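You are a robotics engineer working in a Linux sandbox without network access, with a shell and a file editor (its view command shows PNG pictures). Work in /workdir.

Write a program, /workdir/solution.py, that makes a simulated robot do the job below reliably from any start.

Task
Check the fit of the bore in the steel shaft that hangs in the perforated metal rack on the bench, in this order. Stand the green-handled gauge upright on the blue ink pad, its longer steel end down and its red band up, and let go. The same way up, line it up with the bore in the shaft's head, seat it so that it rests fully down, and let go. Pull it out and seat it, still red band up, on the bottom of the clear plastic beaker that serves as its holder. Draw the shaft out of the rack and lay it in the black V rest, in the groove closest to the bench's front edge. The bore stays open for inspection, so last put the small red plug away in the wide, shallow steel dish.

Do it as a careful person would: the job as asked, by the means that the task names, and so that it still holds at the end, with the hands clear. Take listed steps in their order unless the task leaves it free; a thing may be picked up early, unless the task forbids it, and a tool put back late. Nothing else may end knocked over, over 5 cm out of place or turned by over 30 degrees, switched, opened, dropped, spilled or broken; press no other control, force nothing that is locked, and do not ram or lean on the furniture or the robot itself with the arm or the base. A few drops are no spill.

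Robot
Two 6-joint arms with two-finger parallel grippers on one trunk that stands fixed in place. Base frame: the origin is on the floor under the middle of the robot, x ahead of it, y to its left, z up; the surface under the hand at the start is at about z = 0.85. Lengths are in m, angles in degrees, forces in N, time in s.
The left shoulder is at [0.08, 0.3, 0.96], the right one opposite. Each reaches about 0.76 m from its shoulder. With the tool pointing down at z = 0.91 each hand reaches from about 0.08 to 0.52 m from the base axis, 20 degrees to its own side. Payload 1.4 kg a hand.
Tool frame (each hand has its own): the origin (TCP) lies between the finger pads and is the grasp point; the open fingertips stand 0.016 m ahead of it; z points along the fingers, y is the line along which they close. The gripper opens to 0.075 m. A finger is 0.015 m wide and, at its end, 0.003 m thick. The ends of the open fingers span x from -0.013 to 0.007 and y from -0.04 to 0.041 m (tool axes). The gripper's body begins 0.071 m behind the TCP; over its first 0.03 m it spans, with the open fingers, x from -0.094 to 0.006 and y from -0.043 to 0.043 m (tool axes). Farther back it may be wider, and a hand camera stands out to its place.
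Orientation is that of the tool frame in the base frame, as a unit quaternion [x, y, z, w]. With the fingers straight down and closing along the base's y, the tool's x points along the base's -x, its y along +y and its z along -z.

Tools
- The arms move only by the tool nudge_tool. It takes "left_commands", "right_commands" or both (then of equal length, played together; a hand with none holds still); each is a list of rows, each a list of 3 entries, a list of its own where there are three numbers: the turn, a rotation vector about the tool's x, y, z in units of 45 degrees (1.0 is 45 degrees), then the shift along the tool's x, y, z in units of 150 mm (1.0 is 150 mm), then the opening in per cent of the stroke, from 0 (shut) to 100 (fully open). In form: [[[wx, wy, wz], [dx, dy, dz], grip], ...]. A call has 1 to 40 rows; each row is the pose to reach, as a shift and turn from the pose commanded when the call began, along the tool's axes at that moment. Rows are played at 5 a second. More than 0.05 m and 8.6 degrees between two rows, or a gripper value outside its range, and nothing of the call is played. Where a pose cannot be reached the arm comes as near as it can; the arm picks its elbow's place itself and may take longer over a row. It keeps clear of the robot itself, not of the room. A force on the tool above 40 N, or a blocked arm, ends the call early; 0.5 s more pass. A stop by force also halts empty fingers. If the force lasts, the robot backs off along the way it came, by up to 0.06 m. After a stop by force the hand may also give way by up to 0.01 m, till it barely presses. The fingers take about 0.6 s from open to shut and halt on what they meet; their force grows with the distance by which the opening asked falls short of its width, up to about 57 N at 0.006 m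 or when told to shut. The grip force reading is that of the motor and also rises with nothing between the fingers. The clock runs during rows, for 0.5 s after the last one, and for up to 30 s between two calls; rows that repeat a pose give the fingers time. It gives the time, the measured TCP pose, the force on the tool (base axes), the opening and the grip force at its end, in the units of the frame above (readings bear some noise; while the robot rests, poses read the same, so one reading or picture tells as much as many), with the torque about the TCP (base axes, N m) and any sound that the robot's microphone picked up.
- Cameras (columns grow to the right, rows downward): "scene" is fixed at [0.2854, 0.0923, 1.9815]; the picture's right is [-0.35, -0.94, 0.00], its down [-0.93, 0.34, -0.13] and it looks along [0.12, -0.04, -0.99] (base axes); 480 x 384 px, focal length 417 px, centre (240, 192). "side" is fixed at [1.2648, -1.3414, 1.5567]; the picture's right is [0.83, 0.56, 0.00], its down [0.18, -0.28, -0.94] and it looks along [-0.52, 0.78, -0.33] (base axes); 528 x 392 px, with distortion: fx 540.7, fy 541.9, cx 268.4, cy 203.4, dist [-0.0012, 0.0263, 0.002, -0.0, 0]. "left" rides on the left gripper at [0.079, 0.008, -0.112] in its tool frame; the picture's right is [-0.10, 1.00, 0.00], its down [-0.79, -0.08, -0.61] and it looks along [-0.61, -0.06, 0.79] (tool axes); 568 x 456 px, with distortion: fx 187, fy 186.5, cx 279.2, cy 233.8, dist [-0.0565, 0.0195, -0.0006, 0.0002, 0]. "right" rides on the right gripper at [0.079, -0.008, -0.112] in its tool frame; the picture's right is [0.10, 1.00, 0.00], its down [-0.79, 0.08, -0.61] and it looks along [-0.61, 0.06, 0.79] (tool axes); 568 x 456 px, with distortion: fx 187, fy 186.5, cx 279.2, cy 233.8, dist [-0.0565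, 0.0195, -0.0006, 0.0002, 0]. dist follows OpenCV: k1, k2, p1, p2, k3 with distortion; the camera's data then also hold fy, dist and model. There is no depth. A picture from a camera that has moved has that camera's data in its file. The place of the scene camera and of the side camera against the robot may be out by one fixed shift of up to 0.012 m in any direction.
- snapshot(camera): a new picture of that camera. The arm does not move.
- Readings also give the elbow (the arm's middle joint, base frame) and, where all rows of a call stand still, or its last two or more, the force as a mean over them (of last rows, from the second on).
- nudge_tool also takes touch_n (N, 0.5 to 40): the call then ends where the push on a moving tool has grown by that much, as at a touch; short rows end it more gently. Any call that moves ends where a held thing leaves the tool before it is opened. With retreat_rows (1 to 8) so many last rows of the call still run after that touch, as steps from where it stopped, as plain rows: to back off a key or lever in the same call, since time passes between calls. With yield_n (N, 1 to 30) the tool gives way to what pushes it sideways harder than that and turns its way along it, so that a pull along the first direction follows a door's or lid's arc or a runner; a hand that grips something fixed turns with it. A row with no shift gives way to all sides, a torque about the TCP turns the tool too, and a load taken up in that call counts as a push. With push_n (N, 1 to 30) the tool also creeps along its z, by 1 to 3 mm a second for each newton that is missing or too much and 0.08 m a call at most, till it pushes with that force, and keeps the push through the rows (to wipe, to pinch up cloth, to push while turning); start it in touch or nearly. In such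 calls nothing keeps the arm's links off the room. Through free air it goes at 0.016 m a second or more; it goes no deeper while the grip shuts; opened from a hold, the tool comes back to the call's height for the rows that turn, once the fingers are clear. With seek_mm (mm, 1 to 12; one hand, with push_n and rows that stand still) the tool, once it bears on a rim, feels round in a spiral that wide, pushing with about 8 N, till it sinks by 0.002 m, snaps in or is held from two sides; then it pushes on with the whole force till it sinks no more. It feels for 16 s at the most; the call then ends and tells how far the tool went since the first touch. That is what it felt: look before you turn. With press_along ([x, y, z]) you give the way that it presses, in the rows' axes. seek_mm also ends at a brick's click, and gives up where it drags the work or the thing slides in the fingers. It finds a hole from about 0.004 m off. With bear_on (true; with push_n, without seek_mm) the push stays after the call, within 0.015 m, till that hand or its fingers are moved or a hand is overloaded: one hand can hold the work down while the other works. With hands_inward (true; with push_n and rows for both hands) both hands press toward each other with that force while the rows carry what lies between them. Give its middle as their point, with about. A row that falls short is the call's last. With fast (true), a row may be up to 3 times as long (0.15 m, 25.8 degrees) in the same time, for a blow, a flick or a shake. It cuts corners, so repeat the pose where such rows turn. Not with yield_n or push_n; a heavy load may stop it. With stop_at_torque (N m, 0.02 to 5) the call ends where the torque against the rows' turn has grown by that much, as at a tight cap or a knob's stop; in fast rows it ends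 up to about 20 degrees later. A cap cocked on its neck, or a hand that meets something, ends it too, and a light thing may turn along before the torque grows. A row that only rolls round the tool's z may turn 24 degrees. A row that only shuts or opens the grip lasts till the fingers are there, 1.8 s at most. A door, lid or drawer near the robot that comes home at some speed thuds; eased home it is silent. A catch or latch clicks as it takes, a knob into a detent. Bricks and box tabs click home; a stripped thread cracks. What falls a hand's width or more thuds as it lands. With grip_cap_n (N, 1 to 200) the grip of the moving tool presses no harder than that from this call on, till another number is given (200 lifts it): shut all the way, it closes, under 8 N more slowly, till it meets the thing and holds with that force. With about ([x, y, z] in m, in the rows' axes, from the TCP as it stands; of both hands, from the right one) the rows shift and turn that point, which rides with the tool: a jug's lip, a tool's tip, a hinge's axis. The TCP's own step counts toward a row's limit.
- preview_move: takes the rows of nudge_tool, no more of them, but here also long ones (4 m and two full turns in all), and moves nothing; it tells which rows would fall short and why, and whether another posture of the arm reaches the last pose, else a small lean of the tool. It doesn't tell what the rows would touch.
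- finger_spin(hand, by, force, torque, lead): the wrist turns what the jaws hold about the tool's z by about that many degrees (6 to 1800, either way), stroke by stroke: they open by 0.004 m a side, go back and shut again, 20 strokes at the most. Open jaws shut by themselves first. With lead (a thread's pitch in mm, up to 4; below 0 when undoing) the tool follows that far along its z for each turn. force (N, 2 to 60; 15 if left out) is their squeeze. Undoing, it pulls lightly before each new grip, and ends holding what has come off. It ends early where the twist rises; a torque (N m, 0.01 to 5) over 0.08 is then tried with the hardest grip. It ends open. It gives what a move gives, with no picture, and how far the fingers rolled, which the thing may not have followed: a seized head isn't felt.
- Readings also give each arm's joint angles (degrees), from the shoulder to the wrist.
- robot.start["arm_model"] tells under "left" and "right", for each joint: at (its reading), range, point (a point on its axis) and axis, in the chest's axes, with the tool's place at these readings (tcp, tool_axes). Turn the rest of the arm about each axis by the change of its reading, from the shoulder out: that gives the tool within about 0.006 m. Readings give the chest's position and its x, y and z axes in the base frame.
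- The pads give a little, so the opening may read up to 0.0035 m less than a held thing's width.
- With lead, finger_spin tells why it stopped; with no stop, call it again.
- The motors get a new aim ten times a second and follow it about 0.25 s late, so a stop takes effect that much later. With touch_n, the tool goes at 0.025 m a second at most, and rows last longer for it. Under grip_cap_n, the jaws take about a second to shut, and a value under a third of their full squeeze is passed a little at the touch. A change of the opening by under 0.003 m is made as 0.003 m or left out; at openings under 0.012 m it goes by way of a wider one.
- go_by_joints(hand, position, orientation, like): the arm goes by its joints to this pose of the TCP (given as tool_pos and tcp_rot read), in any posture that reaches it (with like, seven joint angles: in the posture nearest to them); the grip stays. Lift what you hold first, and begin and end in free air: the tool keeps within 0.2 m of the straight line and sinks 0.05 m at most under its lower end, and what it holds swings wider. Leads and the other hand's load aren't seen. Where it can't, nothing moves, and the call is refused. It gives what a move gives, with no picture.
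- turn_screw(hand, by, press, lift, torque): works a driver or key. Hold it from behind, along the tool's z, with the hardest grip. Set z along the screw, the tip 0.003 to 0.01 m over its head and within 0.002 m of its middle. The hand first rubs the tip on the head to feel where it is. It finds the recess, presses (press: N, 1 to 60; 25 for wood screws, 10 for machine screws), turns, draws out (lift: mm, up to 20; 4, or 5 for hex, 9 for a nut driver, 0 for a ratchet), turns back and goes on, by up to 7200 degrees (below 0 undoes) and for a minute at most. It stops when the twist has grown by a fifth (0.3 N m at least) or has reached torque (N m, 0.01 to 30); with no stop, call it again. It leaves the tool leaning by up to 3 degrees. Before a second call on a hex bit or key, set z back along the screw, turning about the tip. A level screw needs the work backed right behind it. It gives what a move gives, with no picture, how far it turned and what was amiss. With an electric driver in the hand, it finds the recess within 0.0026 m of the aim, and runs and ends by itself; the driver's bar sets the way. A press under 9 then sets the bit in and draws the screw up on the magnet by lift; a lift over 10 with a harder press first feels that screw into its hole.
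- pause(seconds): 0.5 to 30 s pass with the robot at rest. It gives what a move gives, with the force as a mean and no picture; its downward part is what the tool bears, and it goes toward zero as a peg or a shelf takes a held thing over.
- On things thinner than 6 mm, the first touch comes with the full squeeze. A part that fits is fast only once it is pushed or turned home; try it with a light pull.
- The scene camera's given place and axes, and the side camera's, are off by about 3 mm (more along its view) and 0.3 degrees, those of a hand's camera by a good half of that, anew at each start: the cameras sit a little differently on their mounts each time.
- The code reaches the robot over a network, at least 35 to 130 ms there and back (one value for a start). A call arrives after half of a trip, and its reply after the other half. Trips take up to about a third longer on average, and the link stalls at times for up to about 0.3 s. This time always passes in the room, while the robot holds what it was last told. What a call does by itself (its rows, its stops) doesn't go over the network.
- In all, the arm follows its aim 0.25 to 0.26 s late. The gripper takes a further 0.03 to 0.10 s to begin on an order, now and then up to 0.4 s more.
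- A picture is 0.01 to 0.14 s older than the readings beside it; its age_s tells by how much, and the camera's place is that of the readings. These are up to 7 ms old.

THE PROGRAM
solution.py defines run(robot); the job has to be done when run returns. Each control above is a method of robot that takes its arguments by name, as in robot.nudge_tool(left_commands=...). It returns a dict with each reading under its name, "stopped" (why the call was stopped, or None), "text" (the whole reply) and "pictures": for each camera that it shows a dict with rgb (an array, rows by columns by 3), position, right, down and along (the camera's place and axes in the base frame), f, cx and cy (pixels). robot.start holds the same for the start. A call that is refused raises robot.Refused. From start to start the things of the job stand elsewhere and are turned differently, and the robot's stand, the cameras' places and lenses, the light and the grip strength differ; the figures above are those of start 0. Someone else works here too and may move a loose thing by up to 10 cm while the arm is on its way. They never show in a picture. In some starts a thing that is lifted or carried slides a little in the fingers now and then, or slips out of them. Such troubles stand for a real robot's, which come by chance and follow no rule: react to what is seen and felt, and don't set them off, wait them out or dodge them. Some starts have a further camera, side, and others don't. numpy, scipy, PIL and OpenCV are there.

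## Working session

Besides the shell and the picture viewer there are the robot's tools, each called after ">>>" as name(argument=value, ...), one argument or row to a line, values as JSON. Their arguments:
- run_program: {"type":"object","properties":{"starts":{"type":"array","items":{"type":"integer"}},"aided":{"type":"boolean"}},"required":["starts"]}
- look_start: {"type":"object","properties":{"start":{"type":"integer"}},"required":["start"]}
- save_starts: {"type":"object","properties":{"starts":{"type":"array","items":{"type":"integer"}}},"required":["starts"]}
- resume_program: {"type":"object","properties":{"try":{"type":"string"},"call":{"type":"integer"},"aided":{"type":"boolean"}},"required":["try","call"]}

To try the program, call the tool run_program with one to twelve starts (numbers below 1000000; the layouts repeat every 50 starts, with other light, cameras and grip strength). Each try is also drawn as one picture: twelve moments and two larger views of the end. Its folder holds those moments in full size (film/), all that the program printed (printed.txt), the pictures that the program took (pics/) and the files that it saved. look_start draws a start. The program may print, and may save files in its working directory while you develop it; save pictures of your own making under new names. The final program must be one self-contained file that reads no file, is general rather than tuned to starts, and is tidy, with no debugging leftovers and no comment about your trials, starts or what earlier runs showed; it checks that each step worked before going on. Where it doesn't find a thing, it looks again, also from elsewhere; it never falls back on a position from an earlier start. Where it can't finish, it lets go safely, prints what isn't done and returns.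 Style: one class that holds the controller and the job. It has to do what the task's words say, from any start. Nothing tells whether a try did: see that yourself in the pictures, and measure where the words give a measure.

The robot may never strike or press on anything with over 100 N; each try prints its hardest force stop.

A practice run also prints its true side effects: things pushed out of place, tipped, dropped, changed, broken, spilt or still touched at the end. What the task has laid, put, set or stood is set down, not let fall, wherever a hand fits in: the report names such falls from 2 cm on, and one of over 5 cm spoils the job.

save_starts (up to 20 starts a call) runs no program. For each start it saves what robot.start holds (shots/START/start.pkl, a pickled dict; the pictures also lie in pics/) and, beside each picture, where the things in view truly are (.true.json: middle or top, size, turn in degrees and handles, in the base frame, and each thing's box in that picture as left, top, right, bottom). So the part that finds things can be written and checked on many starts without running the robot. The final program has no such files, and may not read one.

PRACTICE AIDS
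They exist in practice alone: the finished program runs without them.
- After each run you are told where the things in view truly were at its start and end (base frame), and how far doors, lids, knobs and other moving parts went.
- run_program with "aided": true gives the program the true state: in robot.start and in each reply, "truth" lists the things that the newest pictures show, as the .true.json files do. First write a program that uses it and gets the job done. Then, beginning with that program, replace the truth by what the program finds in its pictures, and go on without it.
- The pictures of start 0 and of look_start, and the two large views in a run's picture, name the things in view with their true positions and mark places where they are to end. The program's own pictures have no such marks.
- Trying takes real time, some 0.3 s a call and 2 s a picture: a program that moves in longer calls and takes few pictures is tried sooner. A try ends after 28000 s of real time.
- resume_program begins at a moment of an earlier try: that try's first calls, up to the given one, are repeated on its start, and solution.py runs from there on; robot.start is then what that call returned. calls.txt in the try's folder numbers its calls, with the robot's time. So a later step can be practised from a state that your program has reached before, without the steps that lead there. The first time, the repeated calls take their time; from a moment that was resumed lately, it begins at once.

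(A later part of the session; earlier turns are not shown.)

```bash
cd /workdir; cat src/c_vision.py
```

```text
def new_view(picture):
    """A picture with its camera's pose (x right, y down, z along) and lens."""
    pose = shift(picture["position"])
    axes = np.array([picture["right"], picture["down"], picture["along"]], float).T
    pose[:3, :3] = Rotation.from_matrix(axes).as_matrix()
    rgb = np.asarray(picture["rgb"], np.uint8)
    return Record(rgb=rgb, pose=pose, free=np.ones(rgb.shape[:2], np.uint8), fields={},
                  focal=np.array([picture["f"], picture.get("fy", picture["f"])]),
                  centre=np.array([picture["cx"], picture["cy"]]) - 0.5,
                  lens=np.array(picture.get("dist", np.zeros(5)), float))


def project(view, points):
    """The pixels of points; those that the lens can't show land far outside the picture."""
    local = ((points - place(view.pose)) @ view.pose[:3, :3]).astype(np.float32)
    depth = np.maximum(local[..., 2], 1e-3)
    x, y = np.clip(local[..., 0] / depth, -4, 4), np.clip(local[..., 1] / depth, -4, 4)
    if view.lens.any():
        k1, k2, p1, p2, k3 = view.lens.tolist()
        r2 = x * x + y * y
        grow = 1 + r2 * (k1 + r2 * (k2 + r2 * k3))
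        x, y = (x * grow + 2 * p1 * x * y + p2 * (r2 + 2 * x * x),
                y * grow + 2 * p2 * x * y + p1 * (r2 + 2 * y * y))
    pixels = np.stack([x, y], -1) * view.focal + view.centre
    return np.where(local[..., 2:] > 0.01, np.clip(pixels, -9999, 9999), -9999).astype(np.float32)


def sample(image, pixels, method=cv2.INTER_LINEAR):
    """The image at pixels (m, n, 2); zero outside it."""
    if not pixels.size:
        return np.zeros(pixels.shape[:2] + image.shape[2:])
    return cv2.remap(image, pixels.astype(np.float32), None, method)


def shade(view, kind):
    """How "red", "green", "blue" or "dark" each pixel is, from 0 to 1, whatever the light."""
    image = np.log(cv2.GaussianBlur(view.rgb.astype(np.float32), (0, 0), 0.6) + 12)
    if kind == "dark":
        grey = image.max(2)
        return np.clip((np.percentile(grey[::4, ::4], 75) - grey - 0.4) / 0.7, 0, 1)
    image -= np.median((image - image.mean(2, keepdims=True))[::4, ::4], axis=(0, 1))
    channel = ["red", "green", "blue"].index(kind)
    return np.clip((image[..., channel] - np.delete(image, channel, 2).mean(2)) / 0.5, 0, 1)


def field(view, kind):
    """A view's shade and edges of one kind: "all" edges, "faint" ones, or those of a shade."""
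    kind = "all" if kind == "streak" else kind
    if kind not in view.fields:
        if kind in ("all", "faint"):
            image = np.log(view.rgb.astype(np.float32) + 25).mean(2)
        else:
            image = shade(view, kind).astype(np.float32)
        floor = {"all": 0.012, "faint": 0.005}.get(kind, 0.08)
        smooth = cv2.GaussianBlur(image, (0, 0), 0.8)
        slope = np.dstack([cv2.Sobel(smooth, -1, 1, 0), cv2.Sobel(smooth, -1, 0, 1)]) / 8
        slope *= view.free[..., None]
        gx, gy = slope[..., 0], slope[..., 1]
        power = gx * gx + gy * gy
        weight = power / (cv2.dilate(power, np.ones((3, 3))) + 1e-12) / (power + floor ** 2)
        layers = np.dstack([(gx * gx - gy * gy) * weight, 2 * gx * gy * weight, image * view.free])
        view.fields[kind] = Record(slope=slope, floor=floor, layers={0: layers})
    return view.fields[kind]


def trace(term, poses):
    """A term's pixels, unit normals and weights, with its thing at each of the poses."""
    pixels = project(term.view, carry(poses, term.points))
    weights = term.weights * sample(term.view.free, pixels, cv2.INTER_NEAREST)
    if term.directions is None:
        return pixels, None, weights
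    along = project(term.view, carry(poses, term.points + 0.001 * term.directions)) - pixels
    return pixels, along[..., ::-1] * [-1, 1] / (length(along)[..., None] + 1e-6), weights


def agreement(terms, poses, blur, doubt=1.0):
    """How well outlines lie on edges and spots on their shade, from about 0 to 1."""
    if len(poses) > 5000:
        return np.concatenate([agreement(terms, part, blur, doubt)
                               for part in np.array_split(poses, 1 + len(poses) // 5000)])
    total, count, step = np.zeros(len(poses)), doubt, 2 if blur >= 2 else 1
    for term in terms:
        layers = field(term.view, term.kind).layers
        if blur not in layers:
            gain = np.sqrt(1 + np.array([1, 1, 0]) * blur * blur / 1.2, dtype=np.float32)
            layers[blur] = cv2.GaussianBlur(layers[0], (0, 0), blur)[::step, ::step] * gain
        pixels, normals, weights = trace(term, poses)
        seen = sample(layers[blur], pixels / step)
        if normals is None:
            match = seen[..., 2]
        else:
            nx, ny = normals[..., 0], normals[..., 1]
            match = seen[..., 0] * (nx * nx - ny * ny) + seen[..., 1] * 2 * nx * ny
        total, count = total + (match * weights).sum(-1), count + np.maximum(weights, 0).sum(-1)
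    return total / count


def terms_of(model, views, pose):
    return [term for view in views for term in model(view, pose) if len(term.points)]


def thinned(terms, count):
    """The same terms with about so many outline points in all."""
    step = 1 + sum(len(term.points) for term in terms) // count
    return [term if term.directions is None else Record(
        view=term.view, kind=term.kind, points=term.points[::step],
        directions=term.directions[::step], weights=term.weights[::step] * step) for term in terms]


def search(terms, moved, spread, blurs, seed):
    """The parameters, about zero within their spread, at which the terms agree best."""
    random, elite, crowd = np.random.default_rng(seed), 24, 500
    trials = spread * random.standard_normal((4 * crowd, len(spread)))
    trials[0] = 0
    doubt = 1 + 0.2 * sum(np.abs(term.weights).sum() for term in terms)
    for blur in np.repeat(blurs, 2):
        merit = (agreement(terms, moved(trials), blur, doubt)
                 - 0.004 * ((trials / spread) ** 2).sum(1))
        best = trials[np.argsort(-merit)[:elite]]
        a, b, c, d = random.integers(0, elite, (4, crowd))
        trials = (best[np.minimum(a, b)] + 0.5 * (best[c] - best[d]) * random.random((crowd, 1))
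                  + 0.15 * blur / blurs[0] * spread * random.standard_normal((crowd, len(spread)))
                  * random.random((crowd, 1)))
        trials[:elite] = best
    return best[0]


def nearest_edges(edges, pixels, normals, reach):
    """For points of an outline: how far along the normal an edge lies, and how clear it is."""
    steps = np.arange(-reach, reach + 0.01, 0.5)
    slope = sample(edges.slope, pixels[:, None] + normals[:, None] * steps[:, None],
                   cv2.INTER_CUBIC)
    across = np.abs((slope * normals[:, None]).sum(-1))
    inner = across[:, 1:-1]
    peak = ((inner >= across[:, :-2]) & (inner > across[:, 2:])
            & (inner > 0.88 * length(slope)[:, 1:-1]))
    merit = peak * inner / (inner + 2 * edges.floor) * np.exp(-(steps[1:-1] / reach) ** 2)
    index = merit.argmax(1) + 1
    before, top, after = (across[np.arange(len(index)), index + k] for k in (-1, 0, 1))
    fine = 0.25 * np.clip((before - after) / np.minimum(before - 2 * top + after, -1e-9), -2, 2)
    return steps[index] + fine, (merit.max(1) > 0) * top ** 2 / (top ** 2 + edges.floor ** 2)


def refine(terms, moved, found, spread):
    """Draws the outlines onto the nearest edges; the six-sided green handle gets some leeway."""
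    terms = [term for term in terms if term.directions is not None and term.kind != "streak"]
    for reach in (4, 3, 2.5, 2, 2) if terms else ():
        rows, poses = [], moved(found + np.vstack([0 * spread, np.diag(spread / 100)]))
        for term in terms:
            pixels, normals, weights = trace(term, poses)
            slopes = 100 * ((pixels[1:] - pixels[0]) * normals[0]).sum(-1).T
            leeway = (term.kind == "green") * 0.001 * term.view.focal[0] / length(
                carry(poses[0], term.points) - place(term.view.pose)).mean()
            misses, clear = nearest_edges(field(term.view, term.kind), pixels[0], normals[0],
                                          reach + leeway)
            rows.append((slopes, misses, clear * weights[0] * (np.abs(slopes).max(1) < 200),
                         np.full(len(misses), 0.25 * reach + 2 * leeway)))
        slopes, misses, weights, scales = map(np.concatenate, zip(*rows))
        step = np.zeros(len(spread))
        for _ in range(4):
            trust = weights / (1 + ((misses - slopes @ step) / scales) ** 2)
            step = np.linalg.solve(slopes.T @ (slopes * trust[:, None]) + np.eye(len(spread)),
                                   slopes.T @ (trust * misses) - found / spread)
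        found = found + step * spread
    return found


def fit(model, views, guess, pivot, spread, blurs=(3, 2, 1), seed=0):
    """The pose near a guess at which a model fits the views best, and how well it fits there.

    The spread tells how far the thing may be turned about and shifted along the pivot's axes.
    """
    spread = np.maximum(spread, 1e-6)

    def moved(trials):
        return pivot @ twist(trials) @ inverse(pivot) @ guess

    found = search(thinned(terms_of(model, views, guess), 300), moved, spread, blurs, seed)
    pose = moved(refine(terms_of(model, views, moved(found)), moved, found, spread))
    return pose, agreement(terms_of(model, views, pose), pose[None], 1, 4.0)[0]


def circles(rings, count):
    """Points and tangents on level circles, each given by its height and radius."""
    angle, (height, radius) = np.arange(count) * 2 * np.pi / count, np.transpose(rings)[..., None]
    cos, sin = np.cos(angle) + 0 * radius, np.sin(angle) + 0 * radius
    return (np.stack([radius * cos, radius * sin, height + 0 * cos], -1).reshape(-1, 3),
            np.stack([-sin, cos, 0 * cos], -1).reshape(-1, 3) * np.repeat(radius, count)[:, None]
            * 2 * np.pi / count)


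def strokes(lines, step):
    """Points and steps along straight lines, given as pairs of ends."""
    points, steps = [np.zeros((0, 3))], [np.zeros((0, 3))]
    for first, last in np.reshape(lines, (-1, 2, 3)):
        count = max(1, int(round(length(last - first) / step)))
        points.append(first + np.outer((np.arange(count) + 0.5) / count, last - first))
        steps.append(np.tile((last - first) / count, (count, 1)))
    return np.vstack(points), np.vstack(steps)


def rectangle(half_x, half_y, height):
    corners = np.array([(1, 1, 1), (-1, 1, 1), (-1, -1, 1), (1, -1, 1)]) * [half_x, half_y, height]
    return np.stack([corners, np.roll(corners, -1, 0)], 1)


def flanks(sections, eye, sides=(1, -1), step=0.003):
    """Lines along round sections as seen from a point; sides 1 and -1 bound them."""
    lines = []
    for bottom, top, lower, upper in sections:
        share = (lower + (upper - lower) * (eye[2] - bottom) / (top - bottom)) / length(eye[:2])
        for side in sides if abs(share) < 1 else ():
            spin = turn("z", np.arctan2(eye[1], eye[0]) + side * np.arccos(share))
            lines.append(carry(spin, np.array([(lower, 0, bottom), (upper, 0, top)])))
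    return strokes(lines, step)


def contour(sections, eye):
    """The rims and flanks of round sections, as seen from a point in their frame."""
    rings = [ring for bottom, top, lower, upper in sections
             for ring in ((bottom, lower), (top, upper))]
    count = 16 + int(800 * max(radius for _, radius in rings))
    return [np.vstack(part) for part in zip(circles(rings, count), flanks(sections, eye))]


def blocked(view, points, solids, way=1):
    """Whether the line of sight passes through solids before points (way 1) or behind (-1)."""
    rays = place(view.pose) - points
    shares = np.minimum(np.geomspace(0.001, 0.3, 30) / length(rays)[:, None], 1)
    along = points[:, None] + way * rays[:, None] * shares[..., None]
    return distance_to(solids, along).min(1) < -0.0003


def term_of(view, pose, kind, points, steps, weights, screens, backdrops=()):
    """What a view can show of an outline (with steps along it) or of spots (steps None).

    Points behind the screens or before the backdrops are left out, and an outline counts by
    its length in the picture.
    """
    points = np.asarray(points, float)
    placed = carry(pose, points)
    pixels = project(view, placed)
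    weights = weights * np.ones(len(points))
    if steps is not None:
        weights *= np.minimum(length(project(view, carry(pose, points + steps)) - pixels) / 4, 1.5)
    shown = sample(view.free, pixels[None], cv2.INTER_NEAREST)[0] > 0
    shown[shown] = ~(blocked(view, placed[shown], screens)
                     | blocked(view, placed[shown], backdrops, -1))
    return Record(view=view, kind=kind, points=points[shown], weights=weights[shown],
                  directions=None if steps is None else (steps / length(steps)[:, None])[shown])


def rack_model(holes):
    """The rims of the rack's holes, the slots in its shelf, and its front edges."""
    low, high = holes.min(0) - RACK_MARGIN, holes.max(0) + RACK_MARGIN
    rim, round_steps = circles([(0, HOLE_RADIUS)], 24)
    slot, square_steps = strokes(rectangle(SLOT_HALF, SLOT_HALF, RACK_SHELF - RACK_TOP), 0.006)
    front, front_steps = strokes([[(low[0], y, z - 0.003) for y in (low[1], high[1])]
                                  for z in (RACK_TOP, RACK_SHELF)], 0.01)
    points = np.vstack([(holes[:, None] + np.vstack([rim, slot])).reshape(-1, 3), front])
    steps = np.vstack([np.tile(np.vstack([round_steps, square_steps]), (len(holes), 1)),
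                       front_steps])

    def model(view, pose):
        rays = place(view.pose) - points
        crossing = points + rays * (RACK_TOP - points[:, 2:]) / np.maximum(rays[:, 2:], 1e-3)
        covered = ((crossing > low - 0.003) & (crossing < high + 0.003))[:, :2].all(1)
        shown = np.where(points[:, 2] < RACK_TOP - 0.01, ~covered, rays[:, 2] > 0.015)
        steep = np.minimum(1, 4 * np.abs(rays[:, 2]) / length(rays))
        return [term_of(view, pose, "all", points[shown], steps[shown], steep[shown], [])]
    return model


def thing_terms(name, view, pose, screens):
    """What a view shows of a thing, apart from what the screens hide.

    The shiny shaft shows streaks along its length, which dim the edges of its steps.
    """
    eye = place(inverse(pose) @ view.pose)
    size = 0.012 * view.focal[0] / length(eye)
    terms = [term_of(view, pose, kind, np.array(spots)[:, :3], None,
                     np.array(spots)[:, 3] * size / 4, screens)
             for kind, spots in SPOTS.get(name, {}).items()]
    if name == "pad":
        outline = strokes(rectangle(PAD_SIZE[0] / 2, PAD_SIZE[1] / 2, PAD_TOP), 0.005)
        return terms + [term_of(view, pose, "blue", *outline, 1, screens)]
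    if name == "rest":
        return terms + [term_of(view, pose, "dark", *strokes(rest_lines(eye), 0.006), 1, screens)]
    own = solids_of(name, pose) if len(SHAPES[name]) > 1 else []
    for kind, chosen in OUTLINES[name].items():
        backdrops = [own[index] for index in chosen] if kind in ("red", "green") else []
        points, steps = contour([SHAPES[name][index] for index in chosen], eye)
        dim = (name == "shaft") * (steps[:, 2] == 0) * (np.abs(points[:, 2] - 0.088) < 0.087)
        terms.append(term_of(view, pose, kind, points, steps, 1 - 0.75 * dim, screens + own,
                             backdrops))
    if name == "shaft":
        streaks = flanks(SHAPES[name][:4], eye, np.linspace(-0.56, 0.56, 5), 0.005)
        terms.append(term_of(view, pose, "streak", *streaks, 0.5, screens + own))
        points, steps = circles(BORE_MOUTH, 32)
        shown = ((points[:, :2] @ eye[:2] > 0) == (np.arange(64) >= 32)) & (eye[2] > points[:, 2])
        terms.append(term_of(view, pose, "dark", points[shown], steps[shown], 1.5, screens))
    return terms


def rest_lines(eye):
    """The outline of the V rest's two rows of blocks: the near foot and the far grooves."""
    lines = []
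    for y, height in REST_ROWS:
        near = np.sign(eye[1] - y) * BLOCK_THICKNESS / 2
        lines.append([(-0.029, y + near, 0.004), (2 * GROOVE_PITCH + 0.029, y + near, 0.004)])
        for x, side in zip(*combinations(np.arange(3) * GROOVE_PITCH, (-1, 1))):
            lines.append([(x, y - near, height - GROOVE_DEPTH),
                          (x + side * GROOVE_DEPTH, y - near, height)])
    return lines


def find_rack(view):
    """The middles of the rack's holes as the fixed camera sees them, and how clear they are."""
    step = 0.0025
    xs, ys = np.arange(0.4, 1.25, step), np.arange(-0.6, 0.7, step)
    centres = np.c_[(*combinations(xs, ys), np.full(len(xs) * len(ys), RACK_TOP))]
    rim, steps = circles([(0, HOLE_RADIUS)], 12)
    term = Record(view=view, kind="all", points=rim, directions=steps * 100, weights=1.0)
    shown = sample(view.free, project(view, centres.reshape(len(xs), -1, 3)), cv2.INTER_NEAREST)
    merit = (agreement([term], shift(centres), 0.8, 2.0).reshape(len(xs), -1) - 0.15) * shown
    grid = np.c_[tuple(combinations(*map(range, RACK_GRID)))] * HOLE_PITCH
    cells = np.rint(grid / step).astype(int)
    rows, columns = merit.shape - cells.max(0)
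    total = sum(merit[i:i + rows, j:j + columns] for i, j in cells)
    i, j = np.unravel_index(total.argmax(), total.shape)
    return np.c_[grid + [xs[i], ys[j]], np.full(len(grid), RACK_TOP)], total.max()


def sight_rack(view, holes, pivot, spread):
    """The camera's pose at which the rack fits a view, and how well it fits."""
    model, blurs = rack_model(holes), (5, 3, 2, 1, 0.6)
    motion, _ = max((fit(model, [view], np.eye(4), shift(pivot), spread, blurs, seed)
                     for seed in range(4)), key=lambda found: found[1])
    pose = inverse(motion) @ view.pose
    moved = Record(**{**vars(view), "pose": pose})
    motion, quality = fit(model, [moved], np.eye(4), shift(pivot), spread / 2)
    return inverse(motion) @ pose, quality


def resting(x, y, yaw, posture, level=BENCH):
    """The poses of a thing that rests in a posture with its middle over x, y."""
    return shift(np.stack(np.broadcast_arrays(x, y, level), -1)) @ turn("z", yaw) @ posture


def scour(name, views, posture, level, count=4):
    """The poses at which a thing most likely rests in a posture on a level."""
    turned = name == "pad" or abs(posture[2, 2]) < 0.5
    step, yaws = (0.01, np.arange(0, 360, 20) * DEG) if turned else (0.005, [0])
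    x, y, yaw = combinations(*(np.arange(low, high, step) for low, high in WORK_AREA.T), yaws)
    poses, merit = resting(x, y, yaw, posture, level), 0.0
    if name in SPOTS:
        terms = [Record(kind=kind, points=np.array(spots)[:, :3], directions=None,
                        weights=np.array(spots)[:, 3]) for kind, spots in SPOTS[name].items()]
    else:
        points, steps = contour(SHAPES[name], place(inverse(posture) @ shift([0, 1e-3, 1])))
        chosen = np.abs(steps @ posture[2, :3]) < 0.5 * length(steps)
        chosen = np.flatnonzero(chosen)[::chosen.sum() // 40]
        terms = [Record(kind=next(iter(OUTLINES[name])), points=points[chosen], weights=1.0,
                        directions=(steps / length(steps)[:, None])[chosen])]
    for view in views[:1] if name == "shaft" else views:
        shown = [Record(view=view, **vars(term)) for term in terms]
        merit += np.maximum(agreement(shown, poses, 1, 4.0), 0) ** 2
    found = []
    for _ in range(count):
        best = merit.argmax()
        found.append(poses[best])
        merit[np.hypot(x - x[best], y - y[best]) < 0.02] = 0
    return found
```

```bash
cd /workdir; cat src/e_survey.py src/f_plan.py
```

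```text
    def wake(self):
        """Raises both hands and swings them aside."""
        self.move({hand: self.pace(hand, self.joints_for(
            hand, lift(np.linspace(0.01, 0.08, 8)) @ self.tool(hand)), 0.1) for hand in HANDS})
        for waypoint in ([0.36, 0.3, 1.1, 0], [0.28, 0.56, 1.15, 50 * DEG]):
            self.move({hand: self.pace(hand, [self.joints_for(hand, aim(
                np.multiply(waypoint[:3], [1, side, 1]), waypoint[3] * side, 45 * DEG))], 0.16)
                for hand, side in HANDS.items()})

    def fix_frame(self):
        """Finds the rack and calibrates the fixed camera on it."""
        view = self.look("scene")
        holes, _ = find_rack(view)
        pose, quality = sight_rack(view, holes, place(view.pose), SCENE_SPREAD)
        if quality < 0.2:
            raise Setback("the rack isn't seen")
        self.holes, self.scene_fix = holes, pose @ inverse(view.pose)

    def tour(self, hand):
        """Shows a hand's camera the bench and the rack from several sides, new ones each time."""
        side, arm = HANDS[hand], self.arms[hand]
        foot = place(arm.foot)
        bearing = np.arctan2(*(self.holes[:6].mean(0) + [0.08, 0, 0] - foot)[1::-1])
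        scatter = np.array([0, 0, 10, 12, 0, 0]) * bool(arm.sightings)
        views, arm.opening = [], STROKE
        for stop in CALIBRATION_STOPS:
            reach, height, swing, yaw, pitch, roll = stop + scatter * self.random.uniform(-1, 1, 6)
            swing = bearing + side * swing * DEG
            point = [foot[0] + reach * np.cos(swing), foot[1] + reach * np.sin(swing), height]
            pose = aim(point, swing + side * yaw * DEG, pitch * DEG, side * roll * DEG)
            joints = self.joints_for(hand, pose)
            if slack(joints) > 0 and self.clearance(hand, joints, STROKE, self.obstacles(),
                                                    other="laden") > 0.02:
                self.travel(hand, pose)
                self.move({hand: [arm.aim]})
                views.append(self.look(hand))
                self.sight(views[-1])
        self.park(hand)
        return views

    # Finding things.

    def model_of(self, name):
        """A thing's model, without what the rack and the other things hide of it."""
        low, high = self.holes.min(0) - RACK_MARGIN, self.holes.max(0) + RACK_MARGIN
        screens = [box((*low[:2], 0), (*high[:2], RACK_SHELF))]
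        for other, pose in self.things.items():
            if other not in (name, "pad", "rest"):
                screens += solids_of(other, pose)

        def model(view, pose):
            underside = RACK_TOP - 0.007 if view.pose[2, 3] < RACK_TOP else RACK_SHELF
            return thing_terms(name, view, pose, screens + [box((*low[:2], underside), high)])
        return model

    def track(self, name, views, spread, pivot=None, least=0.0):
        """Corrects a thing's pose within a spread of turns and shifts, and tells how well it fits.

        A fit that is uncertain, or no better than the least asked, changes nothing and gives 0.
        """
        pose = self.things[name]
        pivot = middle_of(name, pose) if pivot is None else pivot
        pose, quality = fit(self.model_of(name), views, pose, pivot,
                            np.multiply(spread, SPREAD_UNITS))
        if quality <= max(CERTAINTY[name], least):
            return 0.0
        self.things[name] = pose
        return quality

    def target(self, kind):
        return site_at(kind, self.things[SEATS[kind].bearer] @ SEATS[kind].pose)

    def seats_for(self, name):
        return [kind for thing, kind, _ in STEPS
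                if thing == name and SEATS[kind].bearer in self.things]

    def seat_of(self, name):
        """The kind of place where a thing rests, as its pose tells."""
        pose = self.things[name]
        for kind in self.seats_for(name):
            seat = self.target(kind).path[0]
            offset = place(pose) - place(seat)
            level = abs(offset[2]) < 0.008 and axis_of(pose) @ axis_of(seat) > np.cos(16 * DEG)
            if length(offset[:2]) < SEATS[kind].room and (level or kind == "dish"):
                return kind
        return "rack" if name == "shaft" and pose[2, 2] > 0.9 else "bench"

    def guesses(self, name, views):
        """Lists of poses that a thing may have, each with a spread and whether it is likely."""
        if name in self.things:
            yield [self.things[name]], resting_spread(name, self.things[name]), True
        if name == "shaft":
            poses, model = shift(self.holes - [0, 0, SHAPES[name][5][0]]), self.model_of(name)
            merits = [agreement(terms_of(model, views, pose), pose[None], 1, 4.0)[0]
                      for pose in poses]
            yield poses[np.argsort(merits)[-2:]], (0, 0, 0, 1, 1, 0), True
            if self.seats.get(name, "rack") == "rack":
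                return
        else:
            posture = POSTURES["gauge"][0] if name == "gauge" else np.eye(4)
            turning = 10 * (name in ("gauge", "pad"))
            yield scour(name, views, posture, BENCH), (0, 0, turning, 4, 4, 0), True
        for kind in self.seats_for(name):
            yield self.target(kind).path[:1], (4, 4, 0, 5, 5, 2), True
        for level, posture in itertools.product((BENCH + 0.004, RACK_TOP), POSTURES.get(name, ())):
            yield scour(name, views, posture, level, 3), (4, 4, 10, 5, 5, 4), False

    def locate(self, name, views):
        """Searches the pictures for a thing: its likeliest pose, and whether that is sure."""
        model, best, found = self.model_of(name), 0.0, None
        for view in views:
            view.fields.clear()
        for poses, spread, likely in self.guesses(name, views):
            for guess in poses:
                pose, quality = fit(model, views, guess, middle_of(name, guess),
                                    np.multiply(spread, SPREAD_UNITS))
                if quality > best + 0.02:
                    best, found = quality, pose
            if likely and best > 1.3 * CERTAINTY[name]:
                return found, True
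        return found, False

    def survey(self):
        """Looks the bench over and finds the things; a step whose work is undone is open again."""
        if self.holes is None:
            self.fix_frame()
        views, doubts = [self.look("scene")], {}
        for hand, arm in self.arms.items():
            if not arm.load:
                views += self.tour(hand)
        loose = [name for name in CERTAINTY if not self.holder(name)]
        for name in loose:
            pose, sure = self.locate(name, views)
            if sure:
                self.things[name] = pose
            else:
                doubts[name] = [guess for guess in (self.things.get(name), pose)
                                if guess is not None]
        self.unseen = {name for name in doubts if not self.find_among(name, doubts[name])}
        for name in set(loose) - self.unseen:
            if self.seat_of(name) != self.seats.get(name):
                self.done.discard(self.seats.get(name))
                self.seats[name] = self.seat_of(name)

    def find_among(self, name, poses):
        """Whether a closer look finds a thing at one of some poses; else the first one stands."""
        for pose in poses:
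            self.things[name] = pose
            if self.look_closer(name, resting_spread(name, pose)):
                return True
            self.things[name] = poses[0]
        return False

    def anchor(self, view, name):
        """Corrects a view's pose so that it shows a thing just where that is known to be."""
        pose = self.things[name]
        if not self.track(name, [view], (0.1, 0.1, 0, 4, 4, 3), least=0.27):
            return False
        view.pose = pose @ inverse(self.things[name]) @ view.pose
        self.things[name] = pose
        return True

    def watch(self, hand, point, dips, along, floor=BENCH):
        """Pictures a point from above with an empty hand, best along a line; [] if it can't."""
        yaw, dip, far, roll, aside = combinations(
            np.arange(-150, 151, 10) * DEG, np.multiply(dips, DEG),
            (0.12, 0.15, 0.2, 0.27, 0.35, 0.45), np.arange(-180, 1, 30) * DEG,
            (-32 * DEG, -18 * DEG))
        cameras = aim(point, yaw, dip, roll) @ lift(-far) @ turn("x", aside)
        poses = cameras @ inverse(self.arms[hand].mount)
        joints = self.joints_for(hand, poses)
        merit = np.abs(axis_of(aim(point, yaw, 0)) @ along) / length(along) - 2 * far
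        order = np.argsort(-merit)
        order = order[slack(joints[order]) > 4 * DEG]
        solids = self.obstacles() + [box((-2, -2, 0), (2, 2, floor))]
        room = self.clearance(hand, joints[order], self.gap(hand), solids, other="laden")
        if not (room > 0.035).any():
            return []
        self.travel(hand, poses[order[room > 0.035][0]])
        self.move({hand: [self.arms[hand].aim]})
        return [self.look(hand)]

    def look_closer(self, name, spread):
        """Whether an empty hand, the nearer one first, finds a thing where it should be."""
        point = place(middle_of(name, self.things[name]))
        for hand in sorted(HANDS, key=lambda hand: -HANDS[hand] * point[1]):
            if not self.arms[hand].load:
                if not self.arms[OTHER[hand]].load:
                    self.park(OTHER[hand])
                views = self.watch(hand, point, (35, 50, 65), point - place(self.arms[hand].foot),
                                   BENCH + 0.13)
                self.park(hand)
                if views and self.track(name, views, spread):
                    return True
        return False

    def confirm(self, name, views, spread):
        """Finds a thing where it should be; if the views don't show it, a hand looks closer."""
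        if not (self.track(name, views, spread) or self.look_closer(name, spread)):
            raise Setback(f"the {name} isn't where it should be")

    # Choosing grips.

    def stances(self, hand, name, grips, site, limit=3000):
        """The ways in which a hand can serve a site, cheapest first.

        Each is a grip's number, that grip spun about the thing's axis, and a cost.
        """
        number, spin = combinations(np.flatnonzero(np.isfinite(grips.cost)),
                                    np.arange(0, 360, GRIP_STEPS[name][1]) * DEG)
        holds = turn("z", spin) @ grips.poses[number]
        poses = np.concatenate([[site.path[0] @ holds @ lift(-BACK_OFF)],
                                site.path[:, None] @ holds])
        joints = self.joints_for(hand, poses)
        spare = slack(joints).min(0)
        swing = np.abs(np.diff(joints, axis=0)).max((0, 2))
        cost = (site.cost + (8 * DEG / np.maximum(spare - 1.5 * DEG, 0.2 * spare)) ** 2
                + (swing / (30 * DEG)) ** 2 + (poses[1, :, 2, 1] / 0.5) ** 2
                + 0.3 * (joints[1, :, 4] / (60 * DEG)) ** 2)
        if site.kind == "bore":
            cost += np.maximum(grips.lean[number] / (30 * DEG) - 1, 0)
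        solids = self.obstacles(ignore=[name])
        chosen = np.flatnonzero((spare > 0) & (swing < 45 * DEG))
        tips = carry(poses[1, chosen], np.array([(-0.003, 0, 0.012), (-0.044, 0, -0.1)]))
        chosen = chosen[distance_to(solids, tips).min(1) > 0.001]
        chosen = chosen[np.argsort((cost + grips.cost[number])[chosen])[:limit]]
        joints = joints[:, chosen]
        gap = np.minimum(grips.width[number[chosen]] + site.spare, STROKE)
        room = np.minimum(
            self.clearance(hand, joints[[0, 1, -1]], gap, solids, other=False).min(0),
            self.clearance(hand, joints[1], gap, solids_of(name, site.path[0]), other=False))
        cost = cost[chosen] + (0.012 / np.maximum(room, 1e-4)) ** 2 + (0.007 / np.maximum(room, 1e-4)) ** 4
        order = np.argsort(cost)
        order = order[room[order] > 0.0005]
        return Record(number=number[chosen][order], holds=holds[chosen][order], cost=cost[order],
                      joints=joints[:, order], gap=gap[order])

    def best_stances(self, hand, name, grips, sites):
        """For each grip the cheapest stance at any of the sites, and the costs of these."""
        best, costs = {}, np.full(len(grips.cost), np.inf)
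        for site in sites:
            found = self.stances(hand, name, grips, site)
            for number, first in zip(*np.unique(found.number, return_index=True)):
                if found.cost[first] < costs[number]:
                    costs[number] = found.cost[first]
                    best[number] = Record(hand=hand, site=site, hold=found.holds[first],
                                          width=grips.width[number], lean=grips.lean[number],
                                          gap=found.gap[first])
        return best, costs

    def present_grip(self, hand):
        """A list of grips that holds just the one which a hand has."""
        load = self.arms[hand].load
        return Record(poses=load.grip[None], width=np.array([load.width]), cost=np.zeros(1),
                      height=load.grip[2, 3:], lean=np.array([load.lean]))

    def cheapest(self, hand, sites):
        """The best stance in which a hand can bring its load to any of the sites, if any."""
        name = self.arms[hand].load.name
        return self.best_stances(hand, name, self.present_grip(hand), sites)[0].get(0)

    def least_cost(self, name, site):
        """What it costs to serve a site with the best grip of either hand."""
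        return min(self.stances(hand, name, grips_of(name), site).cost.min(initial=np.inf)
                   for hand in HANDS)

    def holder(self, name):
        return next((hand for hand, arm in self.arms.items()
                     if arm.load and arm.load.name == name), None)

    def sources(self, hand, name):
        """The sites that stand for the place where a thing rests now."""
        if self.seats[name] == "rack":
            return rack_sites(self.things[name], place(self.arms[hand].foot))
        return [site_at(self.seats[name], self.things[name])]

    def plan(self, name, targets):
        """A cost and the stances that bring a thing to a target; four, if it changes hands.

        After setbacks, chance has a growing say in the grips, so that a failure isn't repeated.
        """
        grips, holder = grips_of(name), self.holder(name)
        grips.cost += 0.6 * self.setbacks * self.random.random(len(grips.cost))
        if holder:
            grips = Record(**{key: np.concatenate([values, vars(grips)[key]])
                              for key, values in vars(self.present_grip(holder)).items()})
            takes = {hand: ({0: None}, np.where((np.arange(len(grips.cost)) == 0)
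                                                & (hand == holder), 0, np.inf)) for hand in HANDS}
        else:
            takes = {hand: self.best_stances(hand, name, grips, self.sources(hand, name))
                     for hand in HANDS}
        puts = {hand: self.best_stances(hand, name, grips, targets) for hand in HANDS}
        plans = []
        for hand in HANDS:
            total = grips.cost + takes[hand][1] + puts[hand][1]
            if np.isfinite(total.min()):
                number = total.argmin()
                plans.append((total.min(), [takes[hand][0][number], puts[hand][0][number]]))
        for hand in HANDS if name != "plug" else ():
            costs = [grips.cost + takes[hand][1], grips.cost + puts[OTHER[hand]][1]]
            bound = min([cost for cost, _ in plans], default=np.inf) - HANDOVER_COST
            for cost, numbers, stances in self.handovers(hand, name, grips, costs, bound):
                plans.append((cost + HANDOVER_COST, [takes[hand][0][numbers[0]], *stances,
                                                     puts[OTHER[hand]][0][numbers[1]]]))
        return min(plans, key=lambda plan: plan[0], default=(np.inf, None))

    def plan_aside(self, name):
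        """The same for a free spot of the bench, or for the pad that the thing came from."""
        holder, solids = self.holder(name), self.obstacles(ignore=[name])[1:]
        edge = self.holes[0, 0] - BENCH_FRONT
        source = self.arms[holder].load.source if holder else None
        plans = []
        for extra, posture in (0, POSTURES[name][-1]), (3, POSTURES[name][0]):
            x, y, yaw = combinations(edge + np.arange(0.06, 0.26, 0.03), np.arange(-15, 16) * 0.03,
                                     np.arange(1 if posture[2, 2] > 0.5 else 4) * 90 * DEG)
            poses = resting(x, y, yaw, posture)
            points = carry(poses, balls_of(name, np.eye(4))[:, :3])
            room = np.minimum(distance_to(solids, points), points[..., 0] - edge).min(1)
            cost = extra + (np.hypot(x - 0.4, y) / 0.4) ** 2 + (0.05 / np.maximum(room, 0.01)) ** 2
            sites = [site_at("bench", poses[k], cost[k]) for k in np.argsort(cost)
                     if room[k] > 0.04][:80:10]
            plans.append(self.plan(name, sites + [source] * bool(source and source.kind == "pad")))
        return min(plans, key=lambda plan: plan[0])

    def handovers(self, giver, name, grips, costs, bound):
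        """Ways to pass a thing to the other hand, given what each grip costs either hand."""
        hands = giver, OTHER[giver]
        for point in HANDOVER_POINTS if costs[0].min() + costs[1].min() < bound else ():
            site = air_site(name, point)
            sides = [self.stances(hand, name, Record(**{**vars(grips), "cost": cost}), site, 1000)
                     for hand, cost in zip(hands, costs)]
            first, second = combinations(*(np.arange(len(side.cost)) for side in sides))
            numbers = sides[0].number[first], sides[1].number[second]
            spacing = np.abs(grips.height[numbers[0]] - grips.height[numbers[1]])
            total = (sides[0].cost[first] + sides[1].cost[second] + costs[0][numbers[0]]
                     + costs[1][numbers[1]] + (0.04 / (spacing + 1e-3)) ** 4)
            order = np.argsort(total)[:4000]
            for pairs in np.array_split(order[total[order] < bound], 10):
                (ours, sizes), (theirs, _) = (
                    self.balls(hand, side.joints[1, index[pairs]], side.gap[index[pairs]])
                    for hand, side, index in zip(hands, sides, (first, second)))
                room = (apart(ours, theirs, sizes) - sizes).min(-1)
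                if (room > 0.012).any():
                    rated = np.where(room > 0.012, total[pairs] + (0.02 / room) ** 2, np.inf)
                    pair, bound = pairs[rated.argmin()], rated.min()
                    yield bound, [number[pair] for number in numbers], [
                        Record(hand=hand, site=site, hold=side.holds[index[pair]],
                               width=grips.width[number[pair]], lean=grips.lean[number[pair]],
                               gap=side.gap[index[pair]])
                        for hand, side, index, number in zip(hands, sides, (first, second), numbers)]
                    break
```

```bash
cd /workdir; cat src/b_things.py; sed -n 1,75p src/a_geometry.py
```

```text
# The bench and the rack; the bench's front edge is measured from the first row of holes.
BENCH, RACK_SHELF, RACK_TOP, BENCH_FRONT = 0.85, 0.8803, 0.990, 0.34
RACK_GRID, HOLE_PITCH, RACK_MARGIN = (4, 6), (0.084, 0.0794), np.array([0.0557, 0.0596, 0.0])
HOLE_RADIUS, SLOT_HALF = 0.02175, 0.0136

# Round things, section by section: (bottom, top, radius at the bottom, radius at the top).
SHAPES = {
    "gauge": [(0.0, 0.0015, 0.012, 0.0137), (0.0015, 0.029, 0.0137, 0.0137),
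              (0.029, 0.039, 0.0055, 0.0055), (0.039, 0.116, 0.0098, 0.0098),
              (0.116, 0.1235, 0.0065, 0.0065), (0.1235, 0.137, 0.0137, 0.0137)],
    "shaft": [(0.0, 0.027, 0.0075, 0.0075), (0.028, 0.049, 0.0122, 0.0122),
              (0.047, 0.086, 0.009, 0.009), (0.084, 0.126, 0.0157, 0.0157),
              (0.1245, 0.132, 0.0197, 0.0197), (0.132, 0.137, 0.0235, 0.0235),
              (0.137, 0.177, 0.0215, 0.0215), (0.177, 0.1795, 0.0215, 0.0195)],
    "plug": [(0.0, 0.017, 0.013, 0.013), (0.017, 0.020, 0.017, 0.017),
             (0.020, 0.034, 0.006, 0.006)],
    "beaker": [(0.001, 0.084, 0.027, 0.032)],
    "dish": [(0.0, 0.040, 0.066, 0.0725)],
}

# How things can rest on a level surface, about the point under their middle.
POSTURES = {"gauge": [lift(0.0137) @ turn("y", -90 * DEG) @ lift(-0.0685),
                      turn("y", 180 * DEG) @ lift(-0.137), np.eye(4)],
            "shaft": [lift(0.0188) @ turn("y", -83.7 * DEG) @ lift(-0.09)],
            "plug": [lift(0.0166) @ turn("y", -77 * DEG) @ lift(-0.017), np.eye(4)]}
BORE_MOUTH = [(0.177, 0.014), (0.1795, 0.016)]
PAD_SIZE, PAD_TOP = (0.106, 0.067), 0.014

# The V rest, from the middle of its front groove: each row's y, and its height over the bench.
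REST_ROWS, BLOCK_THICKNESS = ((0.054, 0.043), (-0.063, 0.030)), 0.022
GROOVE_PITCH, GROOVE_DEPTH = 0.06, 0.022

# How things look: which sections have which kind of edges, and spots (x, y, z, weight) that
# have a shade or, with a weight below zero, lack it.
OUTLINES = {"gauge": {"green": [3], "all": [0, 1, 2, 5]}, "shaft": {"all": range(8)},
            "plug": {"red": range(3)}, "beaker": {"faint": [0]}, "dish": {"all": [0]}}
SPOTS = {
    "gauge": {"green": [(0, 0, z, 2) for z in (0.05, 0.064, 0.078, 0.092, 0.106)],
              "red": [(0, 0, 0.120, 4)]},
    "plug": {"red": [(x, y, 0.016, 2) for x in (-0.007, 0.007) for y in (-0.007, 0.007)]},
    "pad": {"blue": [(x, y, PAD_TOP, 2) for x in (-0.038, 0, 0.038) for y in (-0.02, 0.02)]
            + [(x, y, PAD_TOP, -2) for x, y in ((0.07, 0), (-0.07, 0), (0, 0.05), (0, -0.05))]},
    "rest": {"dark": [(x, y, z, w) for x in np.arange(-0.015, 0.14, 0.03) for y, z, w in
                      [(y, height / 2, 2) for y, height in REST_ROWS] + [(-0.004, 0.004, -1)]]},
}

# Where things may be held: the place along the axis, the width there, and a cost.
HOLDS = {"gauge": [(0.055, 0.018, 0.3), (0.07, 0.018, 0.0), (0.085, 0.018, 0.0),
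                   (0.1, 0.018, 0.3), (0.1305, 0.0274, 0.6)],
         "shaft": [(0.096, 0.032, 0.4), (0.103, 0.032, 0.2), (0.11, 0.032, 0.0),
                   (0.157, 0.043, 0.5), (0.164, 0.043, 0.7)],
         "plug": [(0.0185, 0.034, 0.0), (0.029, 0.012, 1.5)]}
BACK_OFF = 0.055

# What it costs to stop so far short of a hold, and the steps of lean and spin between grips.
SHORT_GRIPS = {-0.004: 0.0, 0.0: 0.1, 0.004: 0.35, 0.008: 1.1, 0.011: 5.0}
GRIP_STEPS = {"gauge": (10, 7.5), "shaft": (10, 7.5), "plug": (4, 2.5)}

# The gauge's way into the bore: its foot's place toward the robot and over the mouth, its lean.
BORE_ENTRY = [(-0.004, 0.008, 7), (-0.004, 0.0, 7), (-0.0035, -0.0005, 7), (0.003, -0.001, 7),
              (0.002, -0.002, 0)]

# What things weigh in newtons, and where along their axis.
WEIGHTS = {"gauge": (2.6, 0.06), "shaft": (9.0, 0.117), "plug": (0.0, 0.015)}

# How well a thing's model has to fit for the thing to count as seen.
CERTAINTY = {"pad": 0.35, "beaker": 0.27, "dish": 0.3, "rest": 0.3, "shaft": 0.19, "gauge": 0.3,
             "plug": 0.4}
WORK_AREA = np.array([(0.3, -0.65), (0.8, 0.55)])

# Where things rest: what bears them, their pose on it, how far they may be off it, how far
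# they rise to come clear, and how much wider than the thing the fingers open there.
SEATS = {
    "bench": Record(bearer=None, rise=0.04, spare=0.034),
    "pad": Record(bearer="pad", pose=lift(PAD_TOP), room=0.022, rise=0.03, spare=0.04),
    "bore": Record(bearer="shaft", pose=lift(0.141), room=0.01, rise=0.052, spare=0.04),
    "beaker": Record(bearer="beaker", pose=lift(0.004), room=0.022, rise=0.096, spare=0.04),
    "rest": Record(bearer="rest", pose=shift([0, 0.094, 0.0385]) @ turn("x", np.pi / 2),
                   room=0.02, rise=0.045, spare=0.016),
    "dish": Record(bearer="dish", pose=lift(0.014), room=0.06, rise=0.045, spare=0.02),
}
STEPS = [("gauge", "pad", "stand the gauge on the ink pad"),
         ("gauge", "bore", "seat the gauge in the shaft's bore"),
         ("gauge", "beaker", "seat the gauge in the beaker"),
         ("shaft", "rest", "lay the shaft in the V rest's front groove"),
         ("plug", "dish", "put the plug in the dish")]
ROUNDS = 12


def middle_of(name, pose):
    """A frame square to the base in the middle of a thing."""
    return shift(place(pose @ lift(SHAPES[name][-1][1] / 2 if name in SHAPES else 0)))


def resting_spread(name, pose):
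    """How far a resting thing may be off its known pose, in degrees and millimetres."""
    lying = abs(pose[2, 2]) < 0.5
    return 0, 0, 3 * (lying or name == "pad"), 4, 4, 1 * lying


def solids_of(name, pose):
    """The obstacles that stand for a thing."""
    if name == "pad":
        tin = box((-0.056, -0.037, 0), (0.056, 0.037, PAD_TOP + 0.002))
        tin.inward = tin.inward @ inverse(pose)
        return [tin]
    if name == "rest":
        low, high = place(pose) - [0.03, 0.011, 0], place(pose) + [0.15, 0.011, 0]
        return [box(low + [-0.004, -0.09, 0], high + [0, 0.07, 0.004])] + [
            box(low + [0, y, 0], high + [0, y, height]) for y, height in REST_ROWS]
    return [tube(pose, max(radii), bottom, top, min(radii) - 0.003 if len(SHAPES[name]) == 1
                 else None) for bottom, top, *radii in SHAPES[name]]


def balls_of(name, pose):
    """Balls (x, y, z, radius) that cover a thing."""
    balls = np.array([(0, 0, z, radius + 0.002) for bottom, top, radius, _ in SHAPES[name]
                      for z in np.linspace(bottom, top, 3 + int((top - bottom) / 0.02))[1:-1]])
    return np.c_[carry(pose, balls[:, :3]), balls[:, 3]]


def grips_of(name):
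    """Tool poses in a thing's frame at which the fingers meet just the section that they hold."""
    leans = np.arange(-30, 211, GRIP_STEPS[name][0]) * DEG
    index, lean, short = combinations(range(len(HOLDS[name])), leans, list(SHORT_GRIPS))
    height, width, cost = np.array(HOLDS[name])[index].T
    poses = (lift(height) @ aim([0, 0, 0], 0, lean) @ shift([0.003, 0, 0]) @ lift(-short))
    good = np.ones(len(poses), bool)
    for bottom, top, radius, _ in SHAPES[name]:
        across, along = combinations(np.linspace(-1, 1, 7), np.linspace(bottom, top, 12))
        chord = np.sqrt(np.maximum(radius ** 2 - width ** 2 / 4, 0))
        points = np.stack(np.broadcast_arrays(np.outer(chord, across), 0, along), -1)
        x, _, z = np.moveaxis(carry(inverse(poses), points), -1, 0)
        on_finger = (z < 0.019) & (x < 0.01) & (x > np.minimum(z, 0) - 0.018)
        good &= ~(on_finger.any(1) & (radius > width / 2 + 0.0015))
    cost = cost + [SHORT_GRIPS[key] for key in short]
    return Record(poses=poses[good], width=width[good], cost=cost[good], height=height[good],
                  lean=lean[good])


def site_at(kind, pose, cost=0.0):
    """A place where a thing rests, with the thing's poses on the way out."""
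    seat = SEATS[kind]
    return Record(kind=kind, bearer=seat.bearer, spare=seat.spare, cost=cost,
                  path=lift(np.linspace(0, seat.rise, 3)) @ pose)


def air_site(name, point):
    """A place where a thing is held upright in free air."""
    return Record(kind="air", bearer=None, spare=0.04, cost=0,
                  path=(shift(point) @ lift(-SHAPES[name][-1][1] / 2))[None])


def rack_sites(pose, shoulder):
    """Ways to draw the shaft from the rack: up, then leaning more or less toward a shoulder."""
    hole = np.r_[place(pose)[:2], RACK_TOP]
    toward = shift(hole) @ turn("z", np.arctan2(*(shoulder - hole)[1::-1]))
    rises, shares = np.array([0, 0.03, 0.06, 0.09, 0.12, 0.148]), np.array([0, 0, 0.5, 1, 1, 1])
    return [Record(kind="rack", bearer=None, spare=0.04, cost=(lean / 20) ** 2,
                   path=toward @ turn("y", shares * lean * DEG) @ lift(rises) @ inverse(toward)
                   @ pose) for lean in (0, 10, 18, 26)]
"""Plug-gauge check of a shaft's bore with a two-armed robot.

The rack's grid of holes serves as the measuring frame: the fixed camera and both arms are
calibrated on it, things are found by fitting their outlines to the pictures, and grips and
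paths are chosen by testing reach and clearance.  Poses are 4 x 4 matrices in metres; a
thing's frame has its origin in the middle of its foot and z along its axis.
"""
import heapq
import itertools
from types import SimpleNamespace as Record

import cv2
import numpy as np
from scipy.optimize import least_squares
from scipy.spatial.transform import Rotation

DEG = np.pi / 180
HANDS = {"left": 1, "right": -1}
OTHER = {"left": "right", "right": "left"}

# The arm: link offsets, joint ranges, and how far each joint trails its command.
SHOULDER, UPPER_ARM, FOREARM, WRIST = 0.02, 0.264, (-0.06, 0.0, 0.245), 0.074
TOOL = (0.044, 0.0, 0.1663)
ELBOW_STRAIGHT = np.arctan2(-FOREARM[0], FOREARM[2])
JOINT_LOW = np.array([-110, -70, 22, -88, -88, -118]) * DEG
JOINT_HIGH = np.array([110, 118, 165, 88, 88, 118]) * DEG
JOINT_DRAG = np.array([0.2, 0.55, 0.35, 0.35, 0.2, 0.2]) * DEG
JOINT_STIFFNESS = np.array([80.0, 80.0, 80.0, 10.0, 10.0, 10.0])
LOAD_DRAG = np.array([0.0, 0.15, 0.18, 0.07, 0.07, 0.07])
LIGHT_LOAD = 5.0
STROKE, EMPTY_GAP = 0.075, 0.004

# An arm's errors: six joint zeros, the shift of its foot, the turn and shift of its camera.
ERROR_MEAN = np.r_[np.array([0, 0.5, 0, 1.5, 0, 0]) * DEG, np.zeros(9)]
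ERROR_SPREAD = np.r_[np.array([0.6, 0.6, 0.7, 3, 2.5, 4]) * DEG, 0.012, 0.012, 0.004,
                     [0.15 * DEG] * 3, [0.0015] * 3]
SCENE_SPREAD = np.r_[[0.3 * DEG] * 3, [0.006] * 3]
SPREAD_UNITS = np.r_[[DEG] * 3, [0.001] * 3]
SIGHTING_SPREAD = np.r_[[0.25 * DEG] * 3, [0.001] * 3]

# Where a hand stops to calibrate: reach, height, then swing, yaw, pitch and roll in degrees.
CALIBRATION_STOPS = [(0.52, 1.14, 12, -35, 30, -60), (0.58, 1.12, 0, 0, 20, 0),
                     (0.47, 1.13, -12, 25, 42, 60), (0.32, 1.08, 20, -45, 52, 0)]

# Where a thing may change hands; what that, or putting it down, costs against an awkward grip.
HANDOVER_POINTS = [(0.44, 0.0, 1.1), (0.42, 0.1, 1.08), (0.42, -0.1, 1.08), (0.38, 0.0, 1.04)]
HANDOVER_COST, DETOUR_COST = 2.5, 14.0

# What the gripper hides from its camera: a finger's corners and the edge of the body.
FINGER_HULL = np.array([(0.009, -0.002, 0.018), (0.009, 0.005, 0.018), (-0.012, -0.002, 0.018),
                        (0.009, -0.002, -0.075), (0.009, 0.024, -0.075),
                        (-0.09, -0.002, -0.071), (-0.09, 0.024, -0.071)])
BODY_EDGE = (0.006, 0.0, -0.064)

# Balls (x, y, z, radius) that cover a finger, from its inner face outward, and the hand.
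FINGER_BALLS = np.array(
    [(x, r * 0.7, z, r) for z, r, xs in [(0.0135, 0.0025, (0.004, -0.007)),
                                         (0.000, 0.004, (0.003, -0.011)),
                                         (-0.016, 0.006, (0.001, -0.021)),
                                         (-0.036, 0.009, (-0.002, -0.020, -0.038)),
                                         (-0.062, 0.016, (-0.008, -0.036, -0.064))] for x in xs])
HAND_BALLS = np.array(
    [(x, y, -0.084, 0.018) for x in (-0.012, -0.044, -0.077) for y in (-0.03, 0.03)]
    + [(-0.044, 0, -0.118, 0.036), (-0.044, 0, -0.166, 0.04), (0.086, 0, -0.123, 0.022)]
    + [(x, 0, -0.127, 0.011) for x in (0.01, 0.032, 0.054)])


def shift(offset):
    """Poses that shift by the given vectors."""
    offset = np.asarray(offset, float)
    pose = np.tile(np.eye(4), offset.shape[:-1] + (1, 1))
    pose[..., :3, 3] = offset
    return pose
```

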